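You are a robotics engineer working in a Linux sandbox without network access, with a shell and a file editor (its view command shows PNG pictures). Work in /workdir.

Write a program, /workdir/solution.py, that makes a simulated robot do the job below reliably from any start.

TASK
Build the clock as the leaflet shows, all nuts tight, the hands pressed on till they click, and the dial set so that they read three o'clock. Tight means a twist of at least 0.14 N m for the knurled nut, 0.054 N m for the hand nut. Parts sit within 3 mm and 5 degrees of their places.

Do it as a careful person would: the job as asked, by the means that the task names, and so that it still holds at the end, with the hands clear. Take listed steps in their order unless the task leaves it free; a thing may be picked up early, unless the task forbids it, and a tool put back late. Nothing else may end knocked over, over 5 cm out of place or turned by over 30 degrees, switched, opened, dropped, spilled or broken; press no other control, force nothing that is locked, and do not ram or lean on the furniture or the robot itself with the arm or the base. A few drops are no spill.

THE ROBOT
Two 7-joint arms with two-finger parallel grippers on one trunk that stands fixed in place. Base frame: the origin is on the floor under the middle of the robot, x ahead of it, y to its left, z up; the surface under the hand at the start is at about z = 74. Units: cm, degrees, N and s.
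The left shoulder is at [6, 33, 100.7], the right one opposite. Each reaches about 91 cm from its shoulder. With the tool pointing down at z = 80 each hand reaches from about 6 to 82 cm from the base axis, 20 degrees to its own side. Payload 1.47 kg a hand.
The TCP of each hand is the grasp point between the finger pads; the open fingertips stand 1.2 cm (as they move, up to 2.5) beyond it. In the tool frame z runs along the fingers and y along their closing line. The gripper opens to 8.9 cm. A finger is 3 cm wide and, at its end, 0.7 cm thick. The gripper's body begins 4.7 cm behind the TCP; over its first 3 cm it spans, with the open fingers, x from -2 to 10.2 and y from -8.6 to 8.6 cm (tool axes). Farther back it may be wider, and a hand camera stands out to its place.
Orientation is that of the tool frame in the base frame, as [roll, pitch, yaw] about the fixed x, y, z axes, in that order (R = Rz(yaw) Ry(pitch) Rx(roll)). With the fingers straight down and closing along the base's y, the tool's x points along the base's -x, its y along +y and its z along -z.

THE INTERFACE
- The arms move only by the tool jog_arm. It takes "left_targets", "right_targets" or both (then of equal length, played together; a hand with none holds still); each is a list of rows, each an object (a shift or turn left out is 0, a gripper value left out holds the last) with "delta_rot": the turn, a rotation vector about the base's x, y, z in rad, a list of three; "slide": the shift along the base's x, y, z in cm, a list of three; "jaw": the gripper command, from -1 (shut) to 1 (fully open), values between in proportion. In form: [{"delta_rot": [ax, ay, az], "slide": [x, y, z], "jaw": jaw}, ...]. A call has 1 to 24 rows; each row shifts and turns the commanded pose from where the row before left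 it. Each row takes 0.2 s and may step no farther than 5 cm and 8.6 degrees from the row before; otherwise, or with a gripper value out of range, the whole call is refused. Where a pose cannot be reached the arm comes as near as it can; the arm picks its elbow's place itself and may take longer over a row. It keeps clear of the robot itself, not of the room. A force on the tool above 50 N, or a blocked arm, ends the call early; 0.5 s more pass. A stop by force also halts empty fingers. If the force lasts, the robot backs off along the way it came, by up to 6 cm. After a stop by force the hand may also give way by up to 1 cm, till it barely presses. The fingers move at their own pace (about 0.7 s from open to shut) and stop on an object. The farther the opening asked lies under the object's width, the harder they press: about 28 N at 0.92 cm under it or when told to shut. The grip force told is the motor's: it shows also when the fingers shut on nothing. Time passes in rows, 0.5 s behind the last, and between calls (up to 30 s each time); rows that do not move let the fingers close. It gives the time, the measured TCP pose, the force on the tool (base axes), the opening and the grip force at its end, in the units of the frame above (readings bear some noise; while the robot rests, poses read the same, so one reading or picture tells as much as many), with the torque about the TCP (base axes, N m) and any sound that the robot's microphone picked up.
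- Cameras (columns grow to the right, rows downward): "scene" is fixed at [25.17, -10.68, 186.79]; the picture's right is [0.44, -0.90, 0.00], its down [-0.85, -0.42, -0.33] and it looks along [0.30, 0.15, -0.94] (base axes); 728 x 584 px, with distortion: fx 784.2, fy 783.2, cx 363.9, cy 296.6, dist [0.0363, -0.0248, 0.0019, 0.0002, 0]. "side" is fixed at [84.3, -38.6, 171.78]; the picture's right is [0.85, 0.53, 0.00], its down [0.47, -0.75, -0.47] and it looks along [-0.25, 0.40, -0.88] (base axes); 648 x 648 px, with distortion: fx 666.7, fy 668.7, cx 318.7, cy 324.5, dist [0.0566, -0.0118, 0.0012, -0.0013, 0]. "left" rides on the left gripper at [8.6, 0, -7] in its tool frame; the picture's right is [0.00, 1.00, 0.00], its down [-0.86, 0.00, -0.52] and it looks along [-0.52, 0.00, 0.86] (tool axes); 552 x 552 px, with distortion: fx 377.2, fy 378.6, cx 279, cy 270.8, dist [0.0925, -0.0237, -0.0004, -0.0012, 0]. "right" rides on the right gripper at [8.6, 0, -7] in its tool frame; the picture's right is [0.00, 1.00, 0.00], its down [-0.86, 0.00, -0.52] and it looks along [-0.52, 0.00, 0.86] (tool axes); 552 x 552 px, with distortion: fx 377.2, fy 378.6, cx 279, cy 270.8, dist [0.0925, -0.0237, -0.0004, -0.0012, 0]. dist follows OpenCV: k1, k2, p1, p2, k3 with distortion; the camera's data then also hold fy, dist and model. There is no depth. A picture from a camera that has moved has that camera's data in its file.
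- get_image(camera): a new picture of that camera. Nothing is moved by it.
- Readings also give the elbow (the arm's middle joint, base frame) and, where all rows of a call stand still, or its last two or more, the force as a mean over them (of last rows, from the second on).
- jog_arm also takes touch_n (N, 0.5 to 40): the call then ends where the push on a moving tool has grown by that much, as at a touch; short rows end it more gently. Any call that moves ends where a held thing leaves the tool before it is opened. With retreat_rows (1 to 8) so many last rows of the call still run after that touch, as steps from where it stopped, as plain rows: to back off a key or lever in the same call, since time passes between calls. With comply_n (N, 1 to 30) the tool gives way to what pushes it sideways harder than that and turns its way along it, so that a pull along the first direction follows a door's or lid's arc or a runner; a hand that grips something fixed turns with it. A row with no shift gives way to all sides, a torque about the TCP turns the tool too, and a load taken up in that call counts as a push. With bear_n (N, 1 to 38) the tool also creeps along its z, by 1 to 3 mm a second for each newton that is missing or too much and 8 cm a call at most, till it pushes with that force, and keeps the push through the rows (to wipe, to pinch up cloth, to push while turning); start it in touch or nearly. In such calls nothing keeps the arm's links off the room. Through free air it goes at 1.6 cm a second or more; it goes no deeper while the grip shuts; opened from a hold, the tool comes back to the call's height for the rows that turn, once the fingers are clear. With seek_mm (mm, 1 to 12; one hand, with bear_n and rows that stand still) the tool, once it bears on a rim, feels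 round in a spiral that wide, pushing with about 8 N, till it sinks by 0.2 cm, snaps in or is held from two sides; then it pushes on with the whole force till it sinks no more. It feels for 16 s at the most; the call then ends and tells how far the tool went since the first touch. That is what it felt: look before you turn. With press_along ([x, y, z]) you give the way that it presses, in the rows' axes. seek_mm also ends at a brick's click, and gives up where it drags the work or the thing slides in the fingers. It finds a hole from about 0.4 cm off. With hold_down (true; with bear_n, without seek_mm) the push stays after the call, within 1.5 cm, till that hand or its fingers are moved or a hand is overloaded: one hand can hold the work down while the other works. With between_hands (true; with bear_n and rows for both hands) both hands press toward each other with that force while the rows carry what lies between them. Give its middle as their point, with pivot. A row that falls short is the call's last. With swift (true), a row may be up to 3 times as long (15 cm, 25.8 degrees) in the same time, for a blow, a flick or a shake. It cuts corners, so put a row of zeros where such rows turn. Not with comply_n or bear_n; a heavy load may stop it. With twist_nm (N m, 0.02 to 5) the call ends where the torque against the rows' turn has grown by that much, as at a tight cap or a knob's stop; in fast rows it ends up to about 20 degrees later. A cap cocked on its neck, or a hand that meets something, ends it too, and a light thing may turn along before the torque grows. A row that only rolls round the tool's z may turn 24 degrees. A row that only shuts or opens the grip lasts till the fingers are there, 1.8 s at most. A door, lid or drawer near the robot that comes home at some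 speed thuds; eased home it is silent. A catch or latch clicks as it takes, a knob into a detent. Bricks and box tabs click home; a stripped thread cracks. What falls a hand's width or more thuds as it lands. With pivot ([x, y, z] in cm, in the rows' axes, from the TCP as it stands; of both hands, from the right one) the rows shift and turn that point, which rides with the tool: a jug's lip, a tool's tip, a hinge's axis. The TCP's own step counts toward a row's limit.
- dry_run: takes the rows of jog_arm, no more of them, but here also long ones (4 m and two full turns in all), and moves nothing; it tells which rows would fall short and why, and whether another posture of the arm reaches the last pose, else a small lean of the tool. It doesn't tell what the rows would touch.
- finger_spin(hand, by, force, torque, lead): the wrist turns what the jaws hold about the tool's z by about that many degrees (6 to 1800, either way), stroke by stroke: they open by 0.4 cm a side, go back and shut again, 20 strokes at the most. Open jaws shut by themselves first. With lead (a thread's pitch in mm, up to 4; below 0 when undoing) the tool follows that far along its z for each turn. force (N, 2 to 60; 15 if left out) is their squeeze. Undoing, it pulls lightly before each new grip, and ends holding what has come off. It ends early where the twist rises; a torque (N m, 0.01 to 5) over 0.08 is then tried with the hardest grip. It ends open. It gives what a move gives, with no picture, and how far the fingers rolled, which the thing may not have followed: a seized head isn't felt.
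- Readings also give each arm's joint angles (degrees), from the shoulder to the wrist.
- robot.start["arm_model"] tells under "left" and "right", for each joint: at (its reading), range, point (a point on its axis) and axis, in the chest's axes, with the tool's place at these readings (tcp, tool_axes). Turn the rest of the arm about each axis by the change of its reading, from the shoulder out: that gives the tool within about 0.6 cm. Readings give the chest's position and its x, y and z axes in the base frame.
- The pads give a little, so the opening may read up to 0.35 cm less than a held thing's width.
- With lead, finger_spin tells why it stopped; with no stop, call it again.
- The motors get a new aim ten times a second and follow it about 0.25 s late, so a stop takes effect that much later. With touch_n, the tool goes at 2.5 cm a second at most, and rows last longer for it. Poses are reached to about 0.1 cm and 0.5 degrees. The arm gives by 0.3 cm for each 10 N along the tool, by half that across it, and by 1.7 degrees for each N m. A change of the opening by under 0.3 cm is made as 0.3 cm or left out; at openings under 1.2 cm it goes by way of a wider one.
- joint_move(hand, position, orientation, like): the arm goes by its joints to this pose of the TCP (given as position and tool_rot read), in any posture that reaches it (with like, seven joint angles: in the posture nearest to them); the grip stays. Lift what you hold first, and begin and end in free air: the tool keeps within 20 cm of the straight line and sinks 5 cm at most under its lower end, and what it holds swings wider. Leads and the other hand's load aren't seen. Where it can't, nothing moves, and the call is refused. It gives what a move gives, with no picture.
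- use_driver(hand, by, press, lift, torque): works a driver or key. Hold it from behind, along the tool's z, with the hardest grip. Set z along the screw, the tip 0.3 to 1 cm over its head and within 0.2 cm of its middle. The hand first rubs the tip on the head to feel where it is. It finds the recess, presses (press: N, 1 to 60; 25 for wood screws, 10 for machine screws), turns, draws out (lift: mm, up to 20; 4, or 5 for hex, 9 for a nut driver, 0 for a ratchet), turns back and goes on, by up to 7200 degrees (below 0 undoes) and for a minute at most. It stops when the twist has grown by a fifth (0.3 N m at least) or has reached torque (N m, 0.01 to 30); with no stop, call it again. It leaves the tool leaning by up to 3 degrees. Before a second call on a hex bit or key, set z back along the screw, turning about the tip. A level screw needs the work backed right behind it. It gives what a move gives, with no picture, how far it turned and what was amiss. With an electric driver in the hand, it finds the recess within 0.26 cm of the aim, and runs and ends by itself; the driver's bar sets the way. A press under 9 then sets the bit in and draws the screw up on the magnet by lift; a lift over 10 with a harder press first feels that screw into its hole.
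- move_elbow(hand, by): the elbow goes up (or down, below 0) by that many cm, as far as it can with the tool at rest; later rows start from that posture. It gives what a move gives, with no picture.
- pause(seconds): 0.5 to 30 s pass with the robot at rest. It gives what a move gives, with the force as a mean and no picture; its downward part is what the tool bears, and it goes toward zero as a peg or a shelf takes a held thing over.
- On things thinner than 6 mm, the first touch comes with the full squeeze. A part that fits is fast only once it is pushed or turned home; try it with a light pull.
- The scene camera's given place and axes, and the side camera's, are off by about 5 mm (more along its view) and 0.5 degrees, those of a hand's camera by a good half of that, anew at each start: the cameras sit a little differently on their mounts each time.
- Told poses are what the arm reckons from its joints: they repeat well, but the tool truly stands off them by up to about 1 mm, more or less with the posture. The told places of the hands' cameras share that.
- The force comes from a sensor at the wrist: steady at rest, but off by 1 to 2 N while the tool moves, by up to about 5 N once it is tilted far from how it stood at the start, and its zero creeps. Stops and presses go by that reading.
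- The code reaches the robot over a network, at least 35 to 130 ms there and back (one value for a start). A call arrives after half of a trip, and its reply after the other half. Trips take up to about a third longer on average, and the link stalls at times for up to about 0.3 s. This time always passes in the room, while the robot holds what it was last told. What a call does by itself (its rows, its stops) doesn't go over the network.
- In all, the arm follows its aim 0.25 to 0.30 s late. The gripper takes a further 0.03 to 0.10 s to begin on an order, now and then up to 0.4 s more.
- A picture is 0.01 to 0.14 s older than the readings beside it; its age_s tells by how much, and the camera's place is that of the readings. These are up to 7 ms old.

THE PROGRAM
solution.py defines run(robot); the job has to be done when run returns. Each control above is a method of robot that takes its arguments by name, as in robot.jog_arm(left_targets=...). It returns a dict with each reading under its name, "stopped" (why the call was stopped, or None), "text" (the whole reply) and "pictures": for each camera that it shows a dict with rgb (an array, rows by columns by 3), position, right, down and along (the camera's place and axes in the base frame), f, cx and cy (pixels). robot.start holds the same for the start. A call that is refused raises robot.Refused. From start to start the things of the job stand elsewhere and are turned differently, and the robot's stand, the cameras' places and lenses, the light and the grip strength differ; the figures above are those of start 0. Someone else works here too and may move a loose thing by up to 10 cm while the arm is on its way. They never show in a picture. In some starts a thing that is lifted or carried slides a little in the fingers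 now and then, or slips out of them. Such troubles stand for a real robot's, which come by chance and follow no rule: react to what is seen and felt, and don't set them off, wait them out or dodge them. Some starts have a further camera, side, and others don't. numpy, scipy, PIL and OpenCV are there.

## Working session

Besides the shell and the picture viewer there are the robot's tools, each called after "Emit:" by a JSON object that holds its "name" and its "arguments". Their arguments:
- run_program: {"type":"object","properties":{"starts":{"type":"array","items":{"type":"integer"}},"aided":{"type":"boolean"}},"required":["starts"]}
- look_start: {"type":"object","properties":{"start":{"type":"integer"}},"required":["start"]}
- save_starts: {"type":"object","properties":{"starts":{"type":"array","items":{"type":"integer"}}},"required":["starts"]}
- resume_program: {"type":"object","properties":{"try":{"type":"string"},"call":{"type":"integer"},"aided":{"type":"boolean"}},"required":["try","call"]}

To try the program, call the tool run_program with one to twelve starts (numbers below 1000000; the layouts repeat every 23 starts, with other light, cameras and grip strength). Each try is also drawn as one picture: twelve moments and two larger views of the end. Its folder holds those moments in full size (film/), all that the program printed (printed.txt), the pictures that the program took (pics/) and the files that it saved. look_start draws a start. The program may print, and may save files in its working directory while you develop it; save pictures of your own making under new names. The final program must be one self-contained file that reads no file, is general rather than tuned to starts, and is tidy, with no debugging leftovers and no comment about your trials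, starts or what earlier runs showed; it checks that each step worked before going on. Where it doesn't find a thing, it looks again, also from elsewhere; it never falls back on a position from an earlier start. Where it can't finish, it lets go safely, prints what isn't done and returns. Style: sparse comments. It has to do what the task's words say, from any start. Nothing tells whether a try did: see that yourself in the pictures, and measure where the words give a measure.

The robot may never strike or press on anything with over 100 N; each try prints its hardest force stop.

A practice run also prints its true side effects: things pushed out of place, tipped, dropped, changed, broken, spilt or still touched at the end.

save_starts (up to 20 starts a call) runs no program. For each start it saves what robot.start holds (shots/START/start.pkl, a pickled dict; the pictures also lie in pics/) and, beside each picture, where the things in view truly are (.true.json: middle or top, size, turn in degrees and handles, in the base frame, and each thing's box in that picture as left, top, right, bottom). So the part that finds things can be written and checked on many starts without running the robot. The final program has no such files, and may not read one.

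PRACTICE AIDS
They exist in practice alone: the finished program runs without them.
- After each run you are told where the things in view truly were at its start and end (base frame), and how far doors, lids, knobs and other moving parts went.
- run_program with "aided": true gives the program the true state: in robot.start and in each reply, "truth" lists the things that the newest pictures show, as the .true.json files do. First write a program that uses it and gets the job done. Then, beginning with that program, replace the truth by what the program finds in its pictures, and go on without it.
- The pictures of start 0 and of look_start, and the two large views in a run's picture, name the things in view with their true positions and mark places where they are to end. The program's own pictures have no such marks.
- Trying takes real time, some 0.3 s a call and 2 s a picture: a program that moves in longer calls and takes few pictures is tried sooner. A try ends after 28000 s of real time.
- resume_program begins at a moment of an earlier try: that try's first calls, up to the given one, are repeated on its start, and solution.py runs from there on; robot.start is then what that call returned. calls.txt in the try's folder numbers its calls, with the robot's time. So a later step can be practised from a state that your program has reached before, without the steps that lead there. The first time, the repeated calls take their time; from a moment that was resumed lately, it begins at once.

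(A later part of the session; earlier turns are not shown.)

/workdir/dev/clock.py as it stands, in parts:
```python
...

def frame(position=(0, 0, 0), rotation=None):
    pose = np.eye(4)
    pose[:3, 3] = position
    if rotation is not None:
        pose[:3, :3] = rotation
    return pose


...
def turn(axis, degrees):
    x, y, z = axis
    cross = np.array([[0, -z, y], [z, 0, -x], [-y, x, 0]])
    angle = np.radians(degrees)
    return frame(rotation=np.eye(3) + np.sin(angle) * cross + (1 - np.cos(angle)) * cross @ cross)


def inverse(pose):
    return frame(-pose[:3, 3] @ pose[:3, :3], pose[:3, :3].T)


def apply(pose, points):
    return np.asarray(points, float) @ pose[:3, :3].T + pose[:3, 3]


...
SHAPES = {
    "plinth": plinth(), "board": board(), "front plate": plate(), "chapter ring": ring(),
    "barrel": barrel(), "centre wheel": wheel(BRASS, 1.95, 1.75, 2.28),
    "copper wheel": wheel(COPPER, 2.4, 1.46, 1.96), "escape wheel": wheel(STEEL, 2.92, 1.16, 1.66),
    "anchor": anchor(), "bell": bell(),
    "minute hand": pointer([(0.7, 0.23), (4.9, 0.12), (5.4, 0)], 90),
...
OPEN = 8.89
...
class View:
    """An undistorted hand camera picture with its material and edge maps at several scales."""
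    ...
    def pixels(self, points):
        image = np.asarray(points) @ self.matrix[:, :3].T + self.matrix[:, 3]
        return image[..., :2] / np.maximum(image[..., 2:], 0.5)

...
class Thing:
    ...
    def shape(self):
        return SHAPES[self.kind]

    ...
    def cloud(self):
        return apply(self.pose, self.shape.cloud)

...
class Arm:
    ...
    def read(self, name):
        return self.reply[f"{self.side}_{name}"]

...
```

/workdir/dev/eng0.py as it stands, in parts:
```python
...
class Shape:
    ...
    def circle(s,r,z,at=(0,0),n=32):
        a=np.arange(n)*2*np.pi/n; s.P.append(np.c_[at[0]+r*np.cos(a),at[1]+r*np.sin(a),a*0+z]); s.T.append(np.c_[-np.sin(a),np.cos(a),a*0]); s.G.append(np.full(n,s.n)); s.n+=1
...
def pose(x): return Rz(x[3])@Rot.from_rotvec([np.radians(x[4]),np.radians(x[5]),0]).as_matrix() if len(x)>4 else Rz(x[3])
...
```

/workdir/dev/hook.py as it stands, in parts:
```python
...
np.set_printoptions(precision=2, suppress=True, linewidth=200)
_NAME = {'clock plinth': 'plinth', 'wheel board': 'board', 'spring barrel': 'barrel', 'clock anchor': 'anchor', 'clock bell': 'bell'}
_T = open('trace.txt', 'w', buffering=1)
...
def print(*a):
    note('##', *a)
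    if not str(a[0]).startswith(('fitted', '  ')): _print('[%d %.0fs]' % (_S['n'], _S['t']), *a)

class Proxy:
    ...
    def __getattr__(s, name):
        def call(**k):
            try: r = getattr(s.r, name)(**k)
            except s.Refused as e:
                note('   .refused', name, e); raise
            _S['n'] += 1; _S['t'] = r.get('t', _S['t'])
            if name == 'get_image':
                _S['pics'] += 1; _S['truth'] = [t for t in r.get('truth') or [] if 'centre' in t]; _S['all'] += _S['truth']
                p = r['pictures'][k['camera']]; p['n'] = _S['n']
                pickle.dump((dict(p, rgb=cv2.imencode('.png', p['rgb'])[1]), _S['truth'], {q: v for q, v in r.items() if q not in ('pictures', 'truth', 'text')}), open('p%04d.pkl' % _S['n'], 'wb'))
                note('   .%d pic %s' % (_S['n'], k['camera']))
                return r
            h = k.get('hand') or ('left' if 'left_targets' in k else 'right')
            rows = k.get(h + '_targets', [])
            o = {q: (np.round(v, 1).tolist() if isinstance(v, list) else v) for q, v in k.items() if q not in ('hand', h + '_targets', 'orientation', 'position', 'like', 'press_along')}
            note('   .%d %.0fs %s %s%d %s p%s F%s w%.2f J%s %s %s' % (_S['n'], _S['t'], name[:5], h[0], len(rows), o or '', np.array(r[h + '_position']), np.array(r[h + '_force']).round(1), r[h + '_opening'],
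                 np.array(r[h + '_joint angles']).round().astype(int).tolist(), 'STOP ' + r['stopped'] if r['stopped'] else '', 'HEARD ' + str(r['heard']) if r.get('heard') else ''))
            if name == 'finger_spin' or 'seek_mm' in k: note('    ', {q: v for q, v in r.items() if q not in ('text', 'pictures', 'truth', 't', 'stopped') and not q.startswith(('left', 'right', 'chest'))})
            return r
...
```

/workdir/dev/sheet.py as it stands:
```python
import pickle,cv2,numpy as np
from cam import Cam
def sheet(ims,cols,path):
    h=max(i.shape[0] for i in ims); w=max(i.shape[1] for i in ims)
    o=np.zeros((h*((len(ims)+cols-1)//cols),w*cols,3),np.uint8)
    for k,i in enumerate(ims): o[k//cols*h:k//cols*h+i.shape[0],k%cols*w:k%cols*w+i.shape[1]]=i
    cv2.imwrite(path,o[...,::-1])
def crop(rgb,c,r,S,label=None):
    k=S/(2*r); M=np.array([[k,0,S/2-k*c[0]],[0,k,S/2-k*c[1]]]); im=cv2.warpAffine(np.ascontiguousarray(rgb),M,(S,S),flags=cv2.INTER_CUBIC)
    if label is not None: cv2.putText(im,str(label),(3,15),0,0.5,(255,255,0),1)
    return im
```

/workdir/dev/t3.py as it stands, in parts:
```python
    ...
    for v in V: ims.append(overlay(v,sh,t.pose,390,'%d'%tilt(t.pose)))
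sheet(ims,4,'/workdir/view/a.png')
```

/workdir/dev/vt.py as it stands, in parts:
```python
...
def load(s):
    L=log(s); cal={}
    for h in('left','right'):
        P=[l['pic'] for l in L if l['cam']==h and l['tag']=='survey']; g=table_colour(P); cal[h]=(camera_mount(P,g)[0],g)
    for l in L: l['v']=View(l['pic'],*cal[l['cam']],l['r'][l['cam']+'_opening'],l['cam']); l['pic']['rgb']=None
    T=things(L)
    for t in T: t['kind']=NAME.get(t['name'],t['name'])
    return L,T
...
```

```bash
cd /workdir/runs; cut -c1-210 013_start58/trace.txt | sed -n '1,8p;26,85p'
```

```text
   .1 1s jog_a l1  p[ 41.59  20.31 105.03] F[ 0.  -0.2  0. ] w8.88 J[38, -20, -16, 123, -6, 77, -155]  
   .2 3s jog_a l7  p[ 41.57  20.31 109.03] F[0.1 0.  0. ] w8.88 J[38, -20, -15, 116, -5, 83, -155]  
   .3 4s jog_a r1  p[ 41.94 -19.54 106.13] F[ 0.  -0.1  0. ] w8.88 J[81, -30, -47, 119, -22, 83, -139]  
   .4 6s jog_a r7  p[ 41.94 -19.53 110.14] F[-0.1  0.  -0.1] w8.88 J[82, -29, -46, 112, -20, 89, -140]  
   .5 9s joint l0  p[38.14 43.01 99.5 ] F[ 0.1 -0.2 -0.1] w8.88 J[-23, -51, 1, 163, 19, 40, -34]  
   .6 12s joint r0  p[ 38.22 -47.    99.56] F[-0.1  0.3  0.1] w8.88 J[-29, -46, -1, 160, 22, 40, -43]  
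   .7 13s jog_a l1  p[38.17 42.99 99.51] F[ 0.  -0.2  0.2] w8.88 J[-23, -51, 1, 163, 19, 40, -34]  
   .8 pic left
   .26 32s joint r0  p[66.2  -9.01 99.56] F[-0.2  0.2  0. ] w8.88 J[27, 16, -3, 103, -20, 35, 38]  
   .27 pic right
   .28 33s joint r0  p[ 66.17 -28.02  99.57] F[-0.3  0.   0.6] w8.88 J[10, 6, -5, 117, -5, 26, 9]  
   .29 pic right
   .30 36s joint r0  p[ 66.2  -46.96  99.57] F[-0.4  0.1  0.2] w8.88 J[-13, 9, -1, 113, 16, 29, -26]  
   .31 pic right
   .32 38s joint r0  p[ 38.15 -46.93  99.52] F[-0.2  0.4 -0.1] w8.88 J[-29, -46, -1, 160, 22, 40, -44]  
survey(10.4s): 
   s0.60 plinth at [56.18  1.07 74.  ] y-94 t0 | err [0.08 0.07 0.05] y-0.3 true tilt 0 foot 74.0
   s0.56 board at [57.52 31.68 74.  ] y88 t0 | err [0.02 0.08 0.  ] y-0.2 true tilt 0 foot 74.0
   s0.66 front plate at [ 63.37 -43.52  74.  ] y165 t0 | err [-0.13 -0.02  0.05] y-0.1 true tilt 0 foot 74.0
   s0.75 chapter ring at [ 64.29 -22.79  75.4 ] y-124 t0 | err [-0.11 -0.09  0.05] y-0.1 true tilt 0 foot 75.4
   s0.75 barrel at [80.26 36.45 74.  ] y0 t0 | err [0.06 0.05 0.  ] y0.0 true tilt 0 foot 74.0
   s0.55 centre wheel at [57.91 50.13 74.  ] y0 t0 | err [0.11 0.03 0.  ] y0.0 true tilt 0 foot 74.0
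   s0.69 copper wheel at [70.13  8.33 74.  ] y0 t0 | err [0.03 0.03 0.  ] y0.0 true tilt 0 foot 74.0
   s0.54 escape wheel at [38.5  41.49 74.  ] y0 t0 | err [0.1  0.09 0.  ] y0.0 true tilt 0 foot 74.0
   s0.60 anchor at [56.76 27.5  75.  ] y-52 t0 | err [0.01 0.02 0.  ] y0.1 true tilt 0 foot 75.0
   s0.85 knurled nut at [ 70.61 -34.85  74.  ] y0 t0 | err [-0.09 -0.05  0.  ] y0.0 true tilt 0 foot 74.0
   s0.82 knurled nut at [71.65 -6.09 74.  ] y0 t0 | err [-0.05 -0.09  0.  ] y0.0 true tilt 0 foot 74.0
   s0.48 bell at [58.38 35.07 75.  ] y0 t0 | err [0.08 0.07 0.  ] y0.0 true tilt 0 foot 75.0
   s0.78 knurled nut at [44.61 16.28 74.  ] y0 t0 | err [0.11 0.08 0.  ] y0.0 true tilt 0 foot 74.0
   s0.68 hour hand at [34.06 25.   74.  ] y-57 t0 | err [0.11 0.01 0.  ] y0.3 true tilt 0 foot 74.0
   s0.72 minute hand at [77.4  29.43 74.  ] y68 t0 | err [0.14 0.03 0.  ] y-0.5 true tilt 0 foot 74.0
   s0.87 hand nut at [ 43.99 -14.98  74.  ] y0 t0 | err [-0.11 -0.08  0.04] y0.0 true tilt 0 foot 74.0

=== barrel (call 32, 38s, cpu 11)
plan_pick(0.2s): cost 1.8 left pitch 10
   .33 51s joint l0  p[69.92 36.1  97.02] F[0.  0.  0.2] w8.88 J[-5, 26, 2, 85, -1, 59, -2]  
   .34 53s jog_a l9  p[77.85 36.48 90.22] F[ 0.  -0.2  0.3] w8.88 J[-4, 48, 2, 60, -1, 62, -2]  
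   .35 pic left
track(0.0s): True s0.76 barrel at [80.3  36.45 74.  ] y0 t0 | err [0.1  0.05 0.  ] y0.0 true tilt 0 foot 74.0
   .36 56s jog_a l5  p[79.08 36.32 83.89] F[ 0.1 -0.3  0.1] w2.66 J[-4, 54, 2, 59, -1, 56, -2]  
   .37 pic left
track(0.0s): True s0.75 barrel at [80.28 36.44 74.  ] y0 t0 | err [0.08 0.04 0.  ] y0.0 true tilt 0 foot 74.0
   .38 57s jog_a l2  p[79.24 36.43 82.84] F[ 0.1 -0.4  0.3] w2.66 J[-4, 56, 2, 59, -2, 56, -2]  
   .39 59s jog_a l9 {'touch_n': 7} p[79.79 36.42 79.27] F[ 0.2 -0.1  0. ] w2.66 J[-4, 60, 2, 56, -2, 53, -2]  
   .40 60s jog_a l1  p[79.77 36.42 79.39] F[ 0.  -0.4  0.2] w1.18 J[-4, 60, 2, 56, -2, 54, -2]  
   .41 62s jog_a l7  p[79.78 36.46 83.37] F[ 0.2 -0.3 -0.8] w1.18 J[-4, 57, 2, 55, -1, 58, -2]  
   .42 pic left
gauge(0.0s): s0.69 inhand [-0.24  0.03  5.18] lean 9.3 barrel at [80.48 36.51 78.25] y-0 t1 | err [0.26 0.11 0.25] y0.0 true tilt 0 foot 78.0
   .43 66s jog_a l12  p[69.9  35.95 96.92] F[ 0.1  0.  -0.9] w1.18 J[-4, 26, 2, 85, -1, 59, -2]  
   .44 68s joint l0  p[54.84  5.28 96.98] F[ 0.2 -0.5 -0.6] w1.18 J[26, 14, 0, 101, 9, 60, -62]  
   .45 69s jog_a l5  p[54.87  5.32 91.84] F[ 0.  -0.2 -0.7] w1.18 J[26, 16, 1, 106, 10, 53, -63]  
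   .46 pic left
gauge(0.0s): s0.57 inhand [-0.23  0.01  5.18] lean 9.3 barrel at [54.94  4.74 86.75] y-84 t0 | err [ 0.04 -0.15  0.25] y0.0 true tilt 1 foot 86.4
track_plinth(0.1s): moved 0.10 s0.62 plinth at [56.11  1.09 73.94] y-94 t0 | err [ 0.01  0.09 -0.01] y-0.3 true tilt 0 foot 74.0
   .47 70s jog_a l2  p[54.83  5.22 91.74] F[ 0.2 -0.1 -0.8] w1.18 J[27, 16, 1, 106, 9, 53, -62]  
   .48 73s jog_a l11 {'touch_n': 6} p[54.76  5.22 86.42] F[ 0.   0.  -0.7] w1.18 J[26, 20, 1, 110, 10, 45, -63]  
   .49 pic left
gauge(0.0s): s0.44 inhand [-0.22  0.01  5.16] lean 9.3 barrel at [54.89  4.74 81.33] y-84 t0 | err [-0.02 -0.08  0.23] y0.0 true tilt 1 foot 81.0
track_plinth(0.2s): moved 0.03 s0.67 plinth at [56.12  1.1  73.97] y-94 t0 | err [0.02 0.1  0.02] y-0.2 true tilt 0 foot 74.0
   .50 75s jog_a l4  p[54.83  5.21 85.9 ] F[ 0.3 -0.3 -0.8] w1.18 J[26, 21, 2, 110, 11, 44, -64]  
   .51 81s jog_a l24 {'comply_n': 2, 'bear_n': 4} p[54.84  5.13 82.89] F[ 0.4 -1.6 -0.5] w1.15 J[26, 24, 2, 111, 11, 40, -65]  
   .52 83s jog_a l9 {'comply_n': 2, 'bear_n': 4} p[54.84  5.12 82.09] F[-1.1 -2.  -0.4] w1.15 J[25, 25, 2, 111, 11, 39, -65]  
   .53 85s jog_a l5 {'comply_n': 2, 'bear_n': 4} p[54.83  5.13 81.88] F[-1.2 -0.6  2.9] w1.15 J[25, 25, 2, 111, 11, 39, -65]  
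   .54 86s jog_a l4 {'comply_n': 2, 'bear_n': 4} p[54.83  5.13 81.88] F[-0.9 -0.6  2.7] w1.15 J[25, 25, 2, 111, 11, 39, -65]  
   .55 90s jog_a l16 {'comply_n': 2, 'pivot': [0.1, -0.7, -5.1], 'bear_n': 4} p[54.83  5.12 81.88] F[-0.4 -1.3  3.3] w1.15 J[25, 25, 3, 111, 11, 39, -65]  
   .56 91s jog_a l4 {'comply_n': 2, 'bear_n': 4} p[54.83  5.12 81.88] F[-0.5 -1.4  3.1] w1.15 J[25, 25, 3, 111, 11, 39, -65]  
   .57 95s jog_a l16 {'comply_n': 2, 'pivot': [0.1, -0.6, -5.1], 'bear_n': 4} p[54.82  5.13 81.88] F[ 0.6 -1.3  0.9] w1.15 J[24, 25, 3, 112, 11, 38, -65]  
   .58 96s jog_a l4 {'comply_n': 2, 'bear_n': 4} p[54.83  5.13 81.88] F[-0.4 -0.4  2.8] w1.15 J[24, 25, 3, 112, 11, 39, -65]  
```

```bash
cd /workdir/dev; cat > rv.py <<'EOF'
# helpers for looking into a run's folder
from clock import *
import pickle,glob,sys,time,json,os
from sheet import sheet,crop
np.set_printoptions(precision=2,suppress=True,linewidth=170)
NAME={'clock plinth':'plinth','wheel board':'board','spring barrel':'barrel','clock anchor':'anchor','clock bell':'bell'}
def rundir(r): return glob.glob(f'/workdir/runs/{r}')[0] if '_' in str(r) else sorted(glob.glob(f'/workdir/runs/*_start{r}'))[-1]
_st={}
def state(r,n=None):
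    d=rundir(r); fs=sorted(glob.glob(d+'/state*.pkl'),key=lambda f:int(f.split('state')[-1][:-4]))
    f=[x for x in fs if n is None or int(x.split('state')[-1][:-4])<=n]; f=f[-1] if f else fs[0]
    if f not in _st: _st[f]=pickle.load(open(f,'rb'))
    return _st[f]
def pic(r,n):
    d=rundir(r); p,T,rep=pickle.load(open(d+'/p%04d.pkl'%n,'rb')); p['rgb']=cv2.imdecode(p['rgb'],1)
    side=min(('left','right'),key=lambda h:np.linalg.norm(np.subtract(rep[h+'_position'],p['position'])))
    a=state(r)['arms'][side=='right']
    for t in T: t['kind']=NAME.get(t['name'],t['name'])
    v=View(p,a['mount'],a['green'],rep[side+'_opening'],side); v.T=T; v.rep=rep
    return v
def true_pose(v,kind,near=None):
    C=[t for t in v.T if t['kind']==kind]
    if not C: return None
    t=min(C,key=lambda t:0 if near is None else np.linalg.norm(np.subtract(t['centre'],near)))
    sh=SHAPES[kind]; c=(sh.cloud.min(0)+sh.cloud.max(0))/2
    return frame(t['centre'])@turn(Z,t['yaw'])@frame(-c)
def overlay(v,shape,pose,size=300,label=None,r=None):
    E=shape.edges; eye=apply(inverse(pose),v.pose[:3,3])-E[:,:3]; k=((eye*E[:,6:9]).sum(1)>0)^((eye*E[:,9:12]).sum(1)>0)
    u=v.pixels(apply(pose,E[k,:3])); c=(u.max(0)+u.min(0))/2; r=r or np.ptp(u,axis=0).max()*.65+4
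    im=crop(v.rgb,c,r,size,label)
    for q in (u-c)*size/2/r+size/2: cv2.circle(im,tuple(np.round(q*16).astype(int)),16,(255,0,255),-1,cv2.LINE_AA,4)
    return im
def show(ims,cols=None): sheet(ims,cols or min(len(ims),3),'/workdir/view/a.png')
EOF
cat > q.py <<'EOF'
from rv import *
ims=[]
for n,ih in ((42,[-.24,.03,5.18]),(49,[-.22,.01,5.16])):
    v=pic(58,n); P=true_pose(v,'barrel'); print(apply(inverse(v.tool),P[:3,3]))
    ims+=[v.rgb,overlay(v,SHAPES['barrel'],P,552),overlay(v,SHAPES['barrel'],frame(apply(v.tool,ih)),552)]
show(ims)
EOF
python q.py
```

```text
Traceback (most recent call last):
  File "/workdir/dev/q.py", line 4, in <module>
    v=pic(58,n); P=true_pose(v,'barrel'); print(apply(inverse(v.tool),P[:3,3]))
  File "/workdir/dev/rv.py", line 16, in pic
    side=min(('left','right'),key=lambda h:np.linalg.norm(np.subtract(rep[h+'_position'],p['position'])))
  File "/workdir/dev/rv.py", line 16, in <lambda>
    side=min(('left','right'),key=lambda h:np.linalg.norm(np.subtract(rep[h+'_position'],p['position'])))
                                                                      ~~~^^^^^^^^^^^^^^^
KeyError: 'left_position'
```

View /workdir/view/a.png

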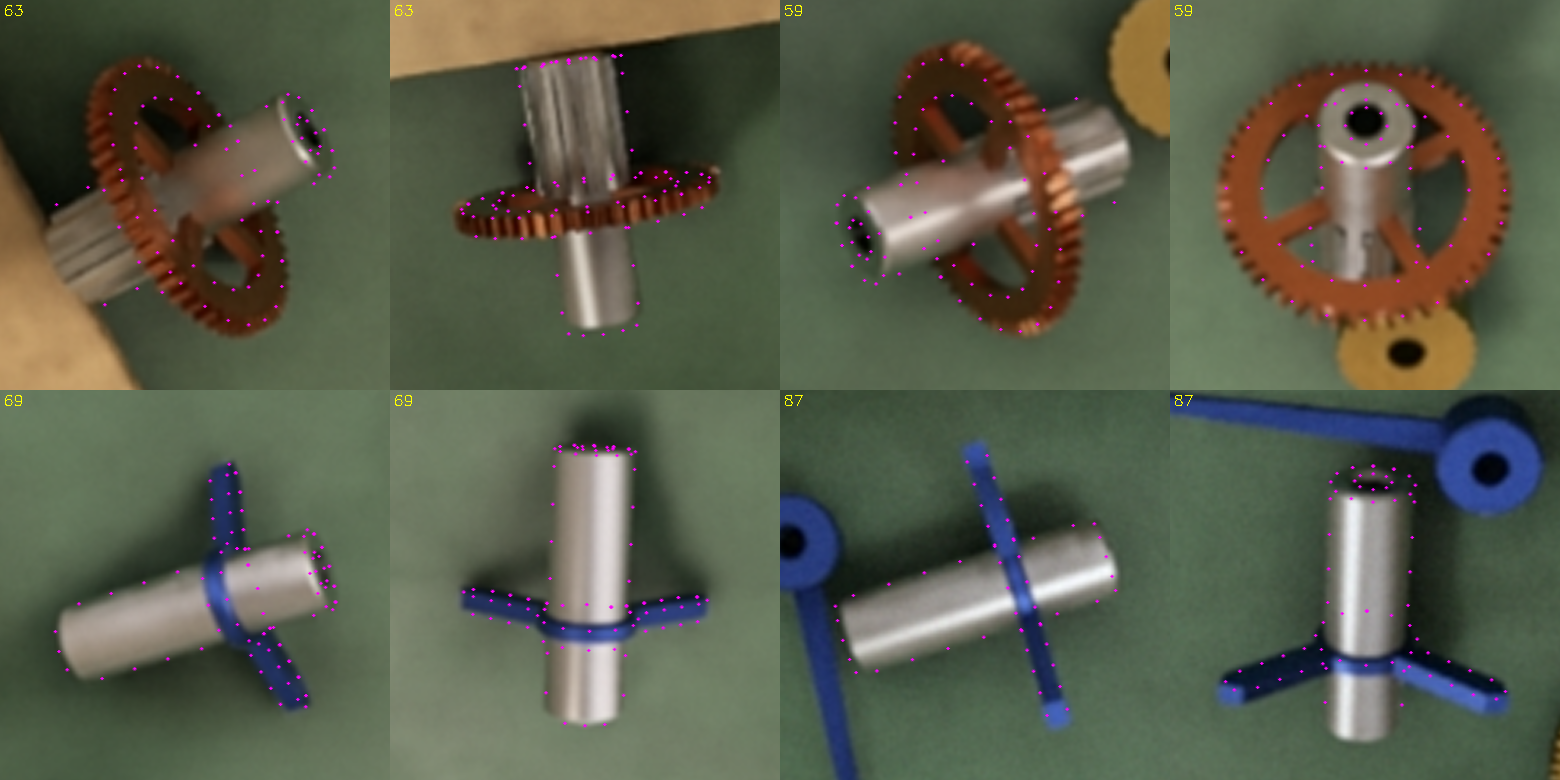

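```bash
cd /workdir/dev; python - <<'EOF'
s=open('rv.py').read()
old=s[s.index("    side=min(('left'"):s.index("    a=state(r)")]
s=s.replace(old,"""    import re; w={'l':OPEN,'r':OPEN}
    for l in open(d+'/trace.txt'):
        if m:=re.match(r'   \\.\\d+ \\d+s \\S+ ([lr])\\d+ .* w([\\d.]+) J',l): w[m[1]]=float(m[2])
        if l.startswith('   .%d pic'%n): side=l.split()[-1]; break
""").replace("rep[side+'_opening']","w[side[0]]")
open('rv.py','w').write(s)
EOF
python q.py
```

```text
[-0.55  0.14  5.38]
[-0.32 -0.01  5.37]
```

View /workdir/view/a.png

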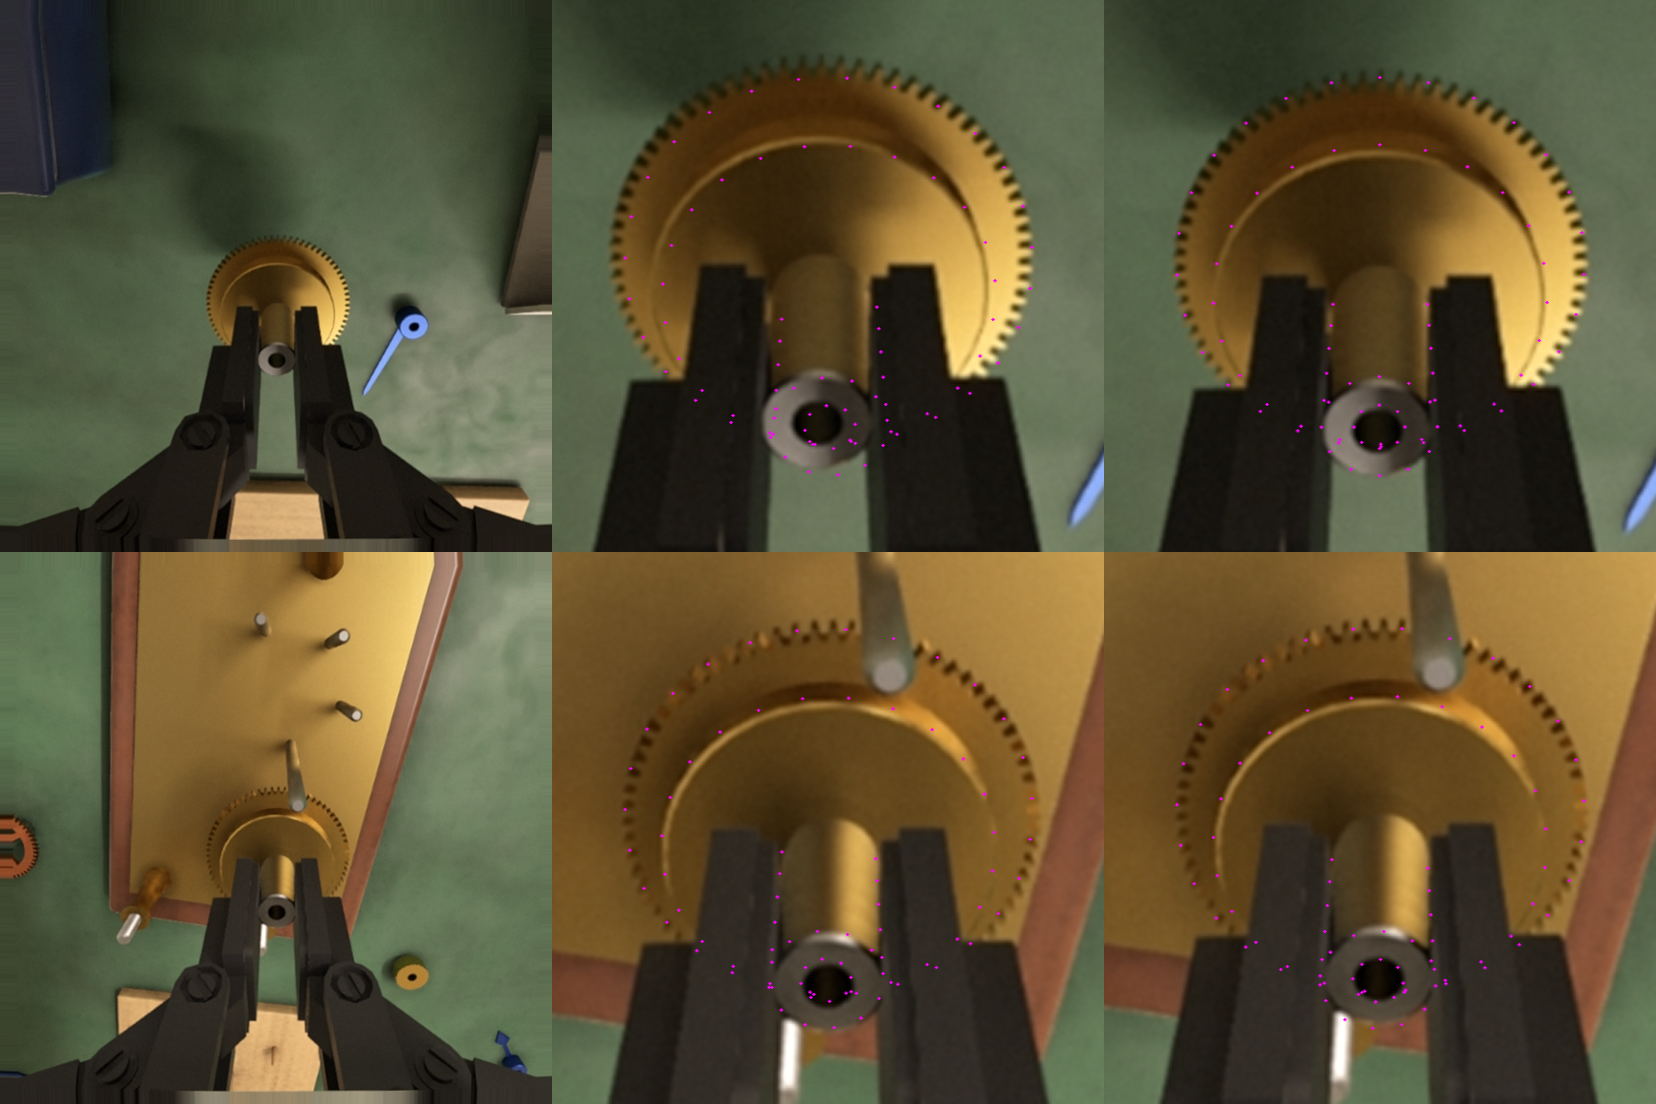

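```bash
cd /workdir/runs; grep -v '^   [.s]' 013_start48/trace.txt | head -32 | cut -c1-190; echo; grep -v '^   [.s]' 013_start46/trace.txt | head -32 | cut -c1-190; echo;  grep -n '^   \.\(7[0-9]\|8[0-3]\) ' 013_start48/trace.txt | cut -c1-170
```

```text
survey(9.3s): 

=== barrel (call 32, 39s, cpu 10)
plan_pick(0.3s): cost 1.4 left pitch 0
track(0.0s): True s0.73 barrel at [68.98 21.34 74.  ] y0 t0 | err [0.08 0.04 0.  ] y0.0 true tilt 0 foot 74.0
track(0.1s): True s0.71 barrel at [68.96 21.34 74.  ] y0 t0 | err [0.06 0.04 0.  ] y0.0 true tilt 0 foot 74.0
gauge(0.0s): s0.60 inhand [ 0.01 -0.01  5.12] lean 0.0 barrel at [68.93 21.35 78.06] y-0 t0 | err [ 0.03 -0.06  0.06] y0.0 true tilt 0 foot 77.9
gauge(0.0s): s0.45 inhand [-0.03 -0.03  5.11] lean 0.0 barrel at [56.2   7.02 86.67] y130 t0 | err [-0.01  0.11  0.07] y0.0 true tilt 0 foot 86.6
track_plinth(0.1s): moved 0.21 s0.61 plinth at [57.59  3.6  73.93] y-90 t0 | err [-0.01  0.1  -0.02] y-0.0 true tilt 0 foot 74.0
gauge(0.0s): s0.40 inhand [-0.05 -0.01  5.11] lean 0.0 barrel at [56.11  7.15 81.38] y130 t0 | err [0.01 0.06 0.08] y0.0 true tilt 0 foot 81.3
track_plinth(0.2s): moved 0.04 s0.57 plinth at [57.6   3.59 73.96] y-90 t0 | err [-0.    0.09  0.01] y-0.1 true tilt 0 foot 74.0
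lower(0.0s): True dz 0.10
track_plinth(0.1s): moved 0.05 s0.59 plinth at [57.6   3.62 73.97] y-90 t0 | err [-0.    0.12  0.02] y-0.0 true tilt 0 foot 74.0
inspect(0.2s): s0.40 dz 0.11 yaw -140.0 barrel at [56.08  7.13 76.58] y130 t0 | err [-0.02  0.13  0.08] y0.0 true tilt 0 foot 76.5
## fitted the barrel

=== centre wheel (call 56, 88s, cpu 11)
plan_pick(0.2s): cost 0.4 left pitch 0
track(0.0s): True s0.69 centre wheel at [70.47 43.77 74.  ] y0 t0 | err [0.07 0.07 0.  ] y0.0 true tilt 0 foot 74.0
track(0.0s): True s0.66 centre wheel at [70.46 43.78 74.  ] y0 t0 | err [0.06 0.08 0.  ] y0.0 true tilt 0 foot 74.0
gauge(0.0s): s0.62 inhand [ 0.08 -0.01  5.11] lean 0.0 centre wheel at [70.55 43.77 78.07] y0 t0 | err [0.15 0.07 0.07] y0.0 true tilt 0 foot 78.0
gauge(0.0s): s0.45 inhand [ 0.08 -0.02  5.08] lean 0.0 centre wheel at [56.11  3.7  86.68] y-120 t0 | err [ 0.01 -0.11  0.08] y0.0 true tilt 0 foot 86.6
track_plinth(0.1s): moved 0.11 s0.64 plinth at [57.61  3.53 73.99] y-90 t0 | err [0.01 0.03 0.04] y0.0 true tilt 0 foot 74.0
gauge(0.0s): s0.43 inhand [ 0.11 -0.01  5.05] lean 0.0 centre wheel at [56.08  3.48 86.31] y-120 t0 | err [-0.02 -0.12  0.11] y0.0 true tilt 0 foot 86.2
track_plinth(0.3s): moved 0.02 s0.65 plinth at [57.59  3.53 74.  ] y-90 t0 | err [-0.01  0.03  0.05] y0.0 true tilt 0 foot 74.0
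lower(0.0s): True dz 0.12
track_plinth(0.1s): moved 0.03 s0.63 plinth at [57.58  3.51 73.98] y-90 t0 | err [-0.02  0.01  0.03] y0.1 true tilt 0 foot 74.0
inspect(0.2s): None
## setback: the centre wheel is not on its pin
survey(12.8s): 

=== centre wheel (call 112, 168s, cpu 25)

survey(10.3s): 

=== barrel (call 32, 37s, cpu 11)
plan_pick(0.3s): cost 1.4 left pitch 0
track(0.0s): True s0.74 barrel at [64.14 54.26 74.  ] y0 t0 | err [ 0.04 -0.04  0.  ] y0.0 true tilt 0 foot 74.0
track(0.0s): True s0.71 barrel at [64.11 54.26 74.  ] y0 t0 | err [ 0.01 -0.04  0.  ] y0.0 true tilt 0 foot 74.0
gauge(0.0s): s0.60 inhand [-0.   -0.01  5.11] lean 0.0 barrel at [64.1  54.34 78.08] y-0 t0 | err [-0.    0.04  0.08] y0.0 true tilt 1 foot 78.0
gauge(0.0s): s0.43 inhand [-0.02 -0.03  5.11] lean 0.0 barrel at [56.19  9.63 86.76] y69 t0 | err [-0.    0.03  0.06] y0.0 true tilt 0 foot 86.7
track_plinth(0.1s): moved 0.14 s0.62 plinth at [57.65  6.28 73.98] y-91 t0 | err [ 0.05 -0.02  0.03] y0.2 true tilt 0 foot 74.0
gauge(0.0s): s0.45 inhand [-0.12 -0.04  5.17] lean 0.2 barrel at [56.13  9.71 81.24] y69 t0 | err [-0.08 -0.09  0.04] y0.0 true tilt 1 foot 81.2
track_plinth(0.2s): moved 0.04 s0.58 plinth at [57.63  6.28 74.  ] y-91 t0 | err [ 0.03 -0.02  0.05] y0.2 true tilt 0 foot 74.0
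lower(0.0s): True dz -0.03
track_plinth(0.1s): moved 0.06 s0.58 plinth at [57.64  6.27 73.95] y-91 t0 | err [ 0.04 -0.03 -0.  ] y0.2 true tilt 0 foot 74.0
inspect(0.2s): s0.40 dz 0.14 yaw 160.0 barrel at [56.19  9.8  76.59] y69 t0 | err [-0.01  0.    0.09] y0.0 true tilt 0 foot 76.5
## fitted the barrel

=== centre wheel (call 57, 88s, cpu 12)
plan_pick(0.3s): cost 0.4 left pitch 0
track(0.0s): True s0.66 centre wheel at [41.79 37.48 75.  ] y0 t0 | err [ 0.1  -0.02  0.  ] y0.0 true tilt 0 foot 75.0
track(0.0s): True s0.64 centre wheel at [41.76 37.48 75.  ] y0 t0 | err [ 0.07 -0.02  0.  ] y0.0 true tilt 0 foot 75.0
gauge(0.0s): s0.64 inhand [ 0.11 -0.03  4.66] lean 5.8 centre wheel at [41.87 37.57 79.55] y-0 t6 | err [ 0.28 -0.06  0.54] y0.0 true tilt 1 foot 78.9
gauge(0.0s): s0.45 inhand [ 0.1  -0.05  4.66] lean 5.8 centre wheel at [56.12  6.24 86.7 ] y-91 t0 | err [ 0.12 -0.26  0.6 ] y0.0 true tilt 6 foot 85.8
track_plinth(0.1s): moved 0.06 s0.65 plinth at [57.66  6.22 73.97] y-91 t0 | err [ 0.06 -0.08  0.02] y0.2 true tilt 0 foot 74.0
gauge(0.0s): s0.44 inhand [ 0.1  -0.05  4.66] lean 5.8 centre wheel at [56.19  6.24 86.28] y-91 t0 | err [ 0.1  -0.25  0.58] y0.0 true tilt 6 foot 85.4
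track_plinth(0.3s): moved 0.03 s0.67 plinth at [57.64  6.23 73.98] y-91 t0 | err [ 0.04 -0.07  0.03] y0.3 true tilt 0 foot 74.0
lower(0.1s): False dz 0.58
## setback: the left arm refused a move: the rows must be a list of 1 to 24 entries
gauge(0.0s): s0.67 inhand [ 0.14 -0.05  4.71] lean 5.8 centre wheel at [41.93  2.98 77.98] y-30 t0 | err [ 0.33 -0.23  0.58] y0.0 true tilt 1 foot 77.4
survey(8.5s): 

=== centre wheel (call 126, 216s, cpu 22)
plan_pick(0.3s): cost 0.5 right pitch 0

107:   .70 110s jog_a l5  p[56.09  3.71 91.75] F[ 0.5 -0.2 -0.3] w1.20 J[29, 24, 1, 94, 0, 62, -74]  
108:   .71 pic left
111:   .72 111s jog_a l2  p[56.13  3.49 91.73] F[ 0.9 -0.2 -0.3] w1.20 J[29, 24, 1, 94, -1, 63, -74]  
112:   .73 112s jog_a l2 {'touch_n': 6} p[56.1   3.52 91.36] F[ 0.5 -0.4 -0.7] w1.20 J[29, 24, 1, 94, -1, 62, -74]  
113:   .74 pic left
116:   .75 114s jog_a l4  p[56.09  3.61 90.78] F[ 0.9  0.  -0.2] w1.20 J[29, 24, 1, 95, -1, 61, -75]  
117:   .76 120s jog_a l24 {'comply_n': 2, 'bear_n': 4} p[56.09  3.51 87.55] F[ 0.8 -1.7 -0.5] w1.20 J[29, 26, 2, 97, -1, 57, -74]  
118:   .77 125s jog_a l24 {'comply_n': 2, 'bear_n': 4} p[56.08  3.49 84.28] F[ 0.8 -0.7  0.2] w1.20 J[29, 29, 2, 99, -1, 52, -74]  
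119:   .78 129s jog_a l18 {'comply_n': 2, 'bear_n': 4} p[56.12  3.48 81.92] F[-1.2 -1.   0.4] w1.20 J[29, 31, 2, 100, -1, 49, -74]  
120:   .79 131s jog_a l4 {'comply_n': 2, 'bear_n': 4} p[56.12  3.5  81.68] F[-0.9 -0.8  3.2] w1.20 J[29, 31, 2, 100, -1, 49, -74]  
122:   .80 132s jog_a l1  p[56.15  3.57 81.48] F[0.7 0.  0.3] w2.13 J[29, 31, 2, 100, -1, 49, -74]  
123:   .81 134s jog_a l5  p[56.12  3.54 83.49] F[0.8 0.  0.3] w2.13 J[29, 30, 2, 99, -1, 51, -74]  
124:   .82 135s jog_a l5  p[56.12  3.53 91.66] F[ 0.7 -0.3  0.1] w4.51 J[28, 24, 3, 94, -1, 62, -74]  
125:   .83 pic left
```

```bash
cd /workdir/runs; grep -v '^   [s]' 013_start51/trace.txt | awk '/setback/{c++} c==1||c==2' | cut -c1-160 | grep -v 'comply\|pic\|track_pl\|gauge' | head -40
```

```text
## setback: the barrel does not go onto its pin
   .95 201s jog_a l5  p[61.01 12.16 97.18] F[ 0.3  0.4 -0.9] w1.15 J[24, 21, -4, 89, 3, 68, 103]  
   .96 204s joint l0  p[44.78 12.08 96.95] F[ 0.1  0.  -1.2] w1.15 J[23, -5, 5, 122, 1, 63, 12]  
   .97 206s jog_a l9  p[44.9  12.05 83.07] F[-0.4  0.8  4.3] w1.15 J[23, 7, 5, 133, 0, 40, 13]  
   .99 208s jog_a l4  p[44.95 12.03 79.73] F[-0.2 -0.1 -0.8] w1.15 J[27, 15, 0, 128, 3, 44, 10]  
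   .100 209s jog_a l7 {'touch_n': 4} p[44.94 12.03 79.67] F[-0.2  0.1  0. ] w1.15 J[27, 15, 0, 128, 3, 44, 10] STOP stopped in row 3 (left hand): the force on t
   .101 210s jog_a l1  p[44.94 12.03 79.67] F[-0.3  0.1 -0.1] w2.69 J[27, 15, 0, 128, 3, 44, 10]  
   .102 212s jog_a l6  p[45.41 11.97 83.59] F[ 0.3  0.2 -0.1] w2.72 J[27, 11, 0, 126, 3, 50, 10]  
   .103 215s jog_a l9  p[45.42 11.97 96.99] F[0.2 0.1 0. ] w2.72 J[26, 1, 1, 114, 2, 71, 11]  
   .104 217s joint l0  p[38.21 43.04 99.55] F[0.  0.  0.1] w2.72 J[-22, -51, -1, 163, 17, 40, -32]  
   .105 218s jog_a l1  p[38.21 43.04 99.54] F[-0.1 -0.1  0.1] w8.90 J[-22, -51, -1, 163, 16, 40, -32]  
   .107 220s joint l0  p[38.23 25.98 99.52] F[ 0.  -0.1  0. ] w8.90 J[16, -54, 1, 165, -12, 40, 24]  
   .109 223s joint l0  p[38.18  9.08 99.49] F[ 0.  -0.1 -0.2] w8.90 J[43, -29, 2, 148, -31, 43, 65]  
   .111 225s joint l0  p[66.19  9.06 99.51] F[ 0.   0.3 -0.4] w8.90 J[24, 16, 0, 103, -22, 35, 39]  
   .113 227s joint l0  p[66.19 26.13 99.56] F[-0.1  0.2  0.1] w8.90 J[9, 7, -2, 117, -8, 26, 13]  
   .115 229s joint l0  p[66.25 42.95 99.51] F[-0.1  0.5 -0.2] w8.90 J[-6, 8, -5, 115, 13, 27, -20]  
   .117 231s joint l0  p[38.21 42.92 99.54] F[ 0.   0.1 -0.4] w8.90 J[-21, -51, -1, 163, 16, 40, -32]  
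   .118 232s jog_a r1  p[ 38.29 -46.95  99.51] F[ 0.   0.1 -0.4] w8.90 J[-29, -45, -1, 160, 22, 40, -44]  
   .120 235s joint r0  p[ 38.22 -28.    99.53] F[ 0.   0.1 -0.3] w8.90 J[11, -56, 0, 166, -9, 40, 17]  
   .122 237s joint r0  p[38.25 -8.98 99.53] F[-0.3  0.1 -0.6] w8.90 J[43, -29, 2, 148, -31, 42, 65]  
   .124 239s joint r0  p[66.25 -9.05 99.54] F[-0.2  0.  -0.3] w8.90 J[24, 16, 0, 103, -22, 34, 39]  
   .126 241s joint r0  p[ 66.21 -28.09  99.55] F[ 0.  -0.2 -0.7] w8.90 J[7, 6, -2, 117, -6, 26, 9]  
   .128 243s joint r0  p[ 66.25 -47.03  99.54] F[-0.1  0.1 -0.5] w8.90 J[-9, 9, -5, 113, 17, 29, -27]  
   .130 245s joint r0  p[ 38.17 -46.97  99.55] F[-0.2  0.1 -0.5] w8.90 J[-29, -46, -1, 160, 22, 40, -44]  
survey(12.3s): 

=== barrel (call 130, 245s, cpu 26)
   .131 259s joint l0  p[44.86 12.15 96.96] F[-0.4  0.4  0.1] w8.90 J[28, -5, 0, 122, 0, 63, -2]  
   .132 261s jog_a l6  p[44.93 12.29 90.2 ] F[0.  0.5 0.4] w8.90 J[28, -1, 0, 129, 0, 52, -2]  
track(0.0s): True s0.75 barrel at [44.82 12.21 74.  ] y0 t0 | err [ 0.02 -0.09  0.  ] y0.0 true tilt 0 foot 74.0
   .134 263s jog_a l4  p[44.83 12.11 83.9 ] F[0.2 0.1 0.3] w2.62 J[27, 6, 1, 134, 0, 41, -2]  
track(0.0s): True s0.74 barrel at [44.82 12.21 74.  ] y0 t0 | err [ 0.02 -0.09  0.  ] y0.0 true tilt 0 foot 74.0
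   .136 264s jog_a l2  p[44.85 12.17 82.85] F[-0.2  0.6  0.5] w2.62 J[27, 7, 1, 133, 0, 40, -2]  
   .137 267s jog_a l9 {'touch_n': 7} p[44.86 12.18 79.35] F[0.1 0.  0.2] w2.62 J[27, 12, 1, 134, 0, 34, -2]  
   .138 268s jog_a l1  p[44.87 12.18 79.36] F[0.2 0.2 0.4] w1.22 J[27, 12, 1, 134, 0, 34, -2]  
   .139 270s jog_a l7  p[44.83 12.19 83.15] F[ 0.4  0.3 -0.8] w1.22 J[27, 7, 1, 133, 0, 40, -2]  
   .141 273s jog_a l9  p[44.81 12.22 97.21] F[ 0.2  0.1 -1.2] w1.22 J[26, -5, 2, 122, 0, 64, -2]  
   .142 276s joint l0  p[61.21 11.88 97.02] F[-0.2  0.1 -0.9] w1.22 J[22, 24, -1, 85, 1, 71, 111]  
   .143 278s jog_a l5  p[61.25 11.87 91.8 ] F[ 0.3  0.2 -0.8] w1.22 J[22, 26, -1, 91, 1, 63, 110]  
   .145 279s jog_a l2  p[61.03 11.87 91.72] F[ 0.4 -0.2 -0.5] w1.22 J[22, 26, -1, 91, 0, 64, 111]  
```

```bash
cd /workdir/dev; grep '^   s' ../runs/013_start51/trace.txt | head -17 | cut -c1-120; cat > q.py <<'EOF'
from rv import *
ims=[]
v=pic(48,83); P=true_pose(v,'centre wheel'); ims+=[v.rgb,overlay(v,SHAPES['centre wheel'],P,552)]
v=pic(48,74); P=true_pose(v,'centre wheel'); ims+=[overlay(v,SHAPES['centre wheel'],P,552)]
for n in (10,12,14): v=pic(51,n); ims+=[v.rgb]
show(ims)
EOF
python q.py
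```

```text
   s0.54 plinth at [62.75  8.48 74.  ] y-90 t0 | err [ 0.15 -0.02  0.05] y0.1 true tilt 0 foot 74.0
   s0.39 board at [58.5  34.38 74.  ] y82 t0 | err [-0.1  -0.02  0.  ] y0.1 true tilt 0 foot 74.0
   s0.66 front plate at [ 68.24 -37.18  74.  ] y141 t0 | err [-0.06 -0.08  0.05] y-0.4 true tilt 0 foot 74.0
   s0.71 chapter ring at [ 71.2  -19.17  75.4 ] y-98 t0 | err [-0.   -0.07  0.05] y-0.2 true tilt 0 foot 75.4
   s0.65 barrel at [68.35 50.76 74.  ] y0 t0 | err [ 0.15 -0.14  0.  ] y0.0 true tilt 0 foot 74.0
   s0.46 centre wheel at [91.39 35.96 74.  ] y0 t0 | err [-0.   -0.04  0.  ] y0.0 true tilt 0 foot 74.0
   s0.44 copper wheel at [54.01 42.91 75.  ] y0 t0 | err [ 0.12 -0.09  0.  ] y0.0 true tilt 0 foot 75.0
   s0.45 escape wheel at [72.17 30.85 74.  ] y0 t0 | err [ 0.07 -0.05  0.  ] y0.0 true tilt 0 foot 74.0
   s0.43 anchor at [93.2  59.38 74.25] y55 t25 | err [46.23 45.88 -0.02] y78.1 true tilt 0 foot 74.0
   s0.82 knurled nut at [62.13 -9.29 74.  ] y0 t0 | err [-0.07 -0.09  0.  ] y0.0 true tilt 0 foot 74.0
   s0.74 knurled nut at [72.06 36.42 74.  ] y0 t0 | err [ 0.16 -0.08  0.  ] y0.0 true tilt 0 foot 74.0
   s0.69 bell at [76.23 42.28 74.  ] y0 t0 | err [ 0.14 -0.02  0.  ] y0.0 true tilt 0 foot 74.0
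   s0.61 knurled nut at [45.34  0.61 74.  ] y0 t0 | err [0.14 0.01 0.  ] y0.0 true tilt 0 foot 74.0
   s0.62 hour hand at [80.4  33.31 74.  ] y125 t0 | err [ 0.01 -0.11  0.  ] y-0.2 true tilt 0 foot 74.0
   s0.65 minute hand at [76.11 15.57 74.  ] y-94 t0 | err [-0.05 -0.09  0.  ] y0.3 true tilt 0 foot 74.0
   s0.74 hand nut at [75.3  25.52 74.  ] y0 t0 | err [ 0.1  -0.08  0.04] y0.0 true tilt 0 foot 74.0
   s0.55 plinth at [62.72  8.5  74.  ] y-90 t0 | err [0.12 0.   0.05] y0.2 true tilt 0 foot 74.0
```

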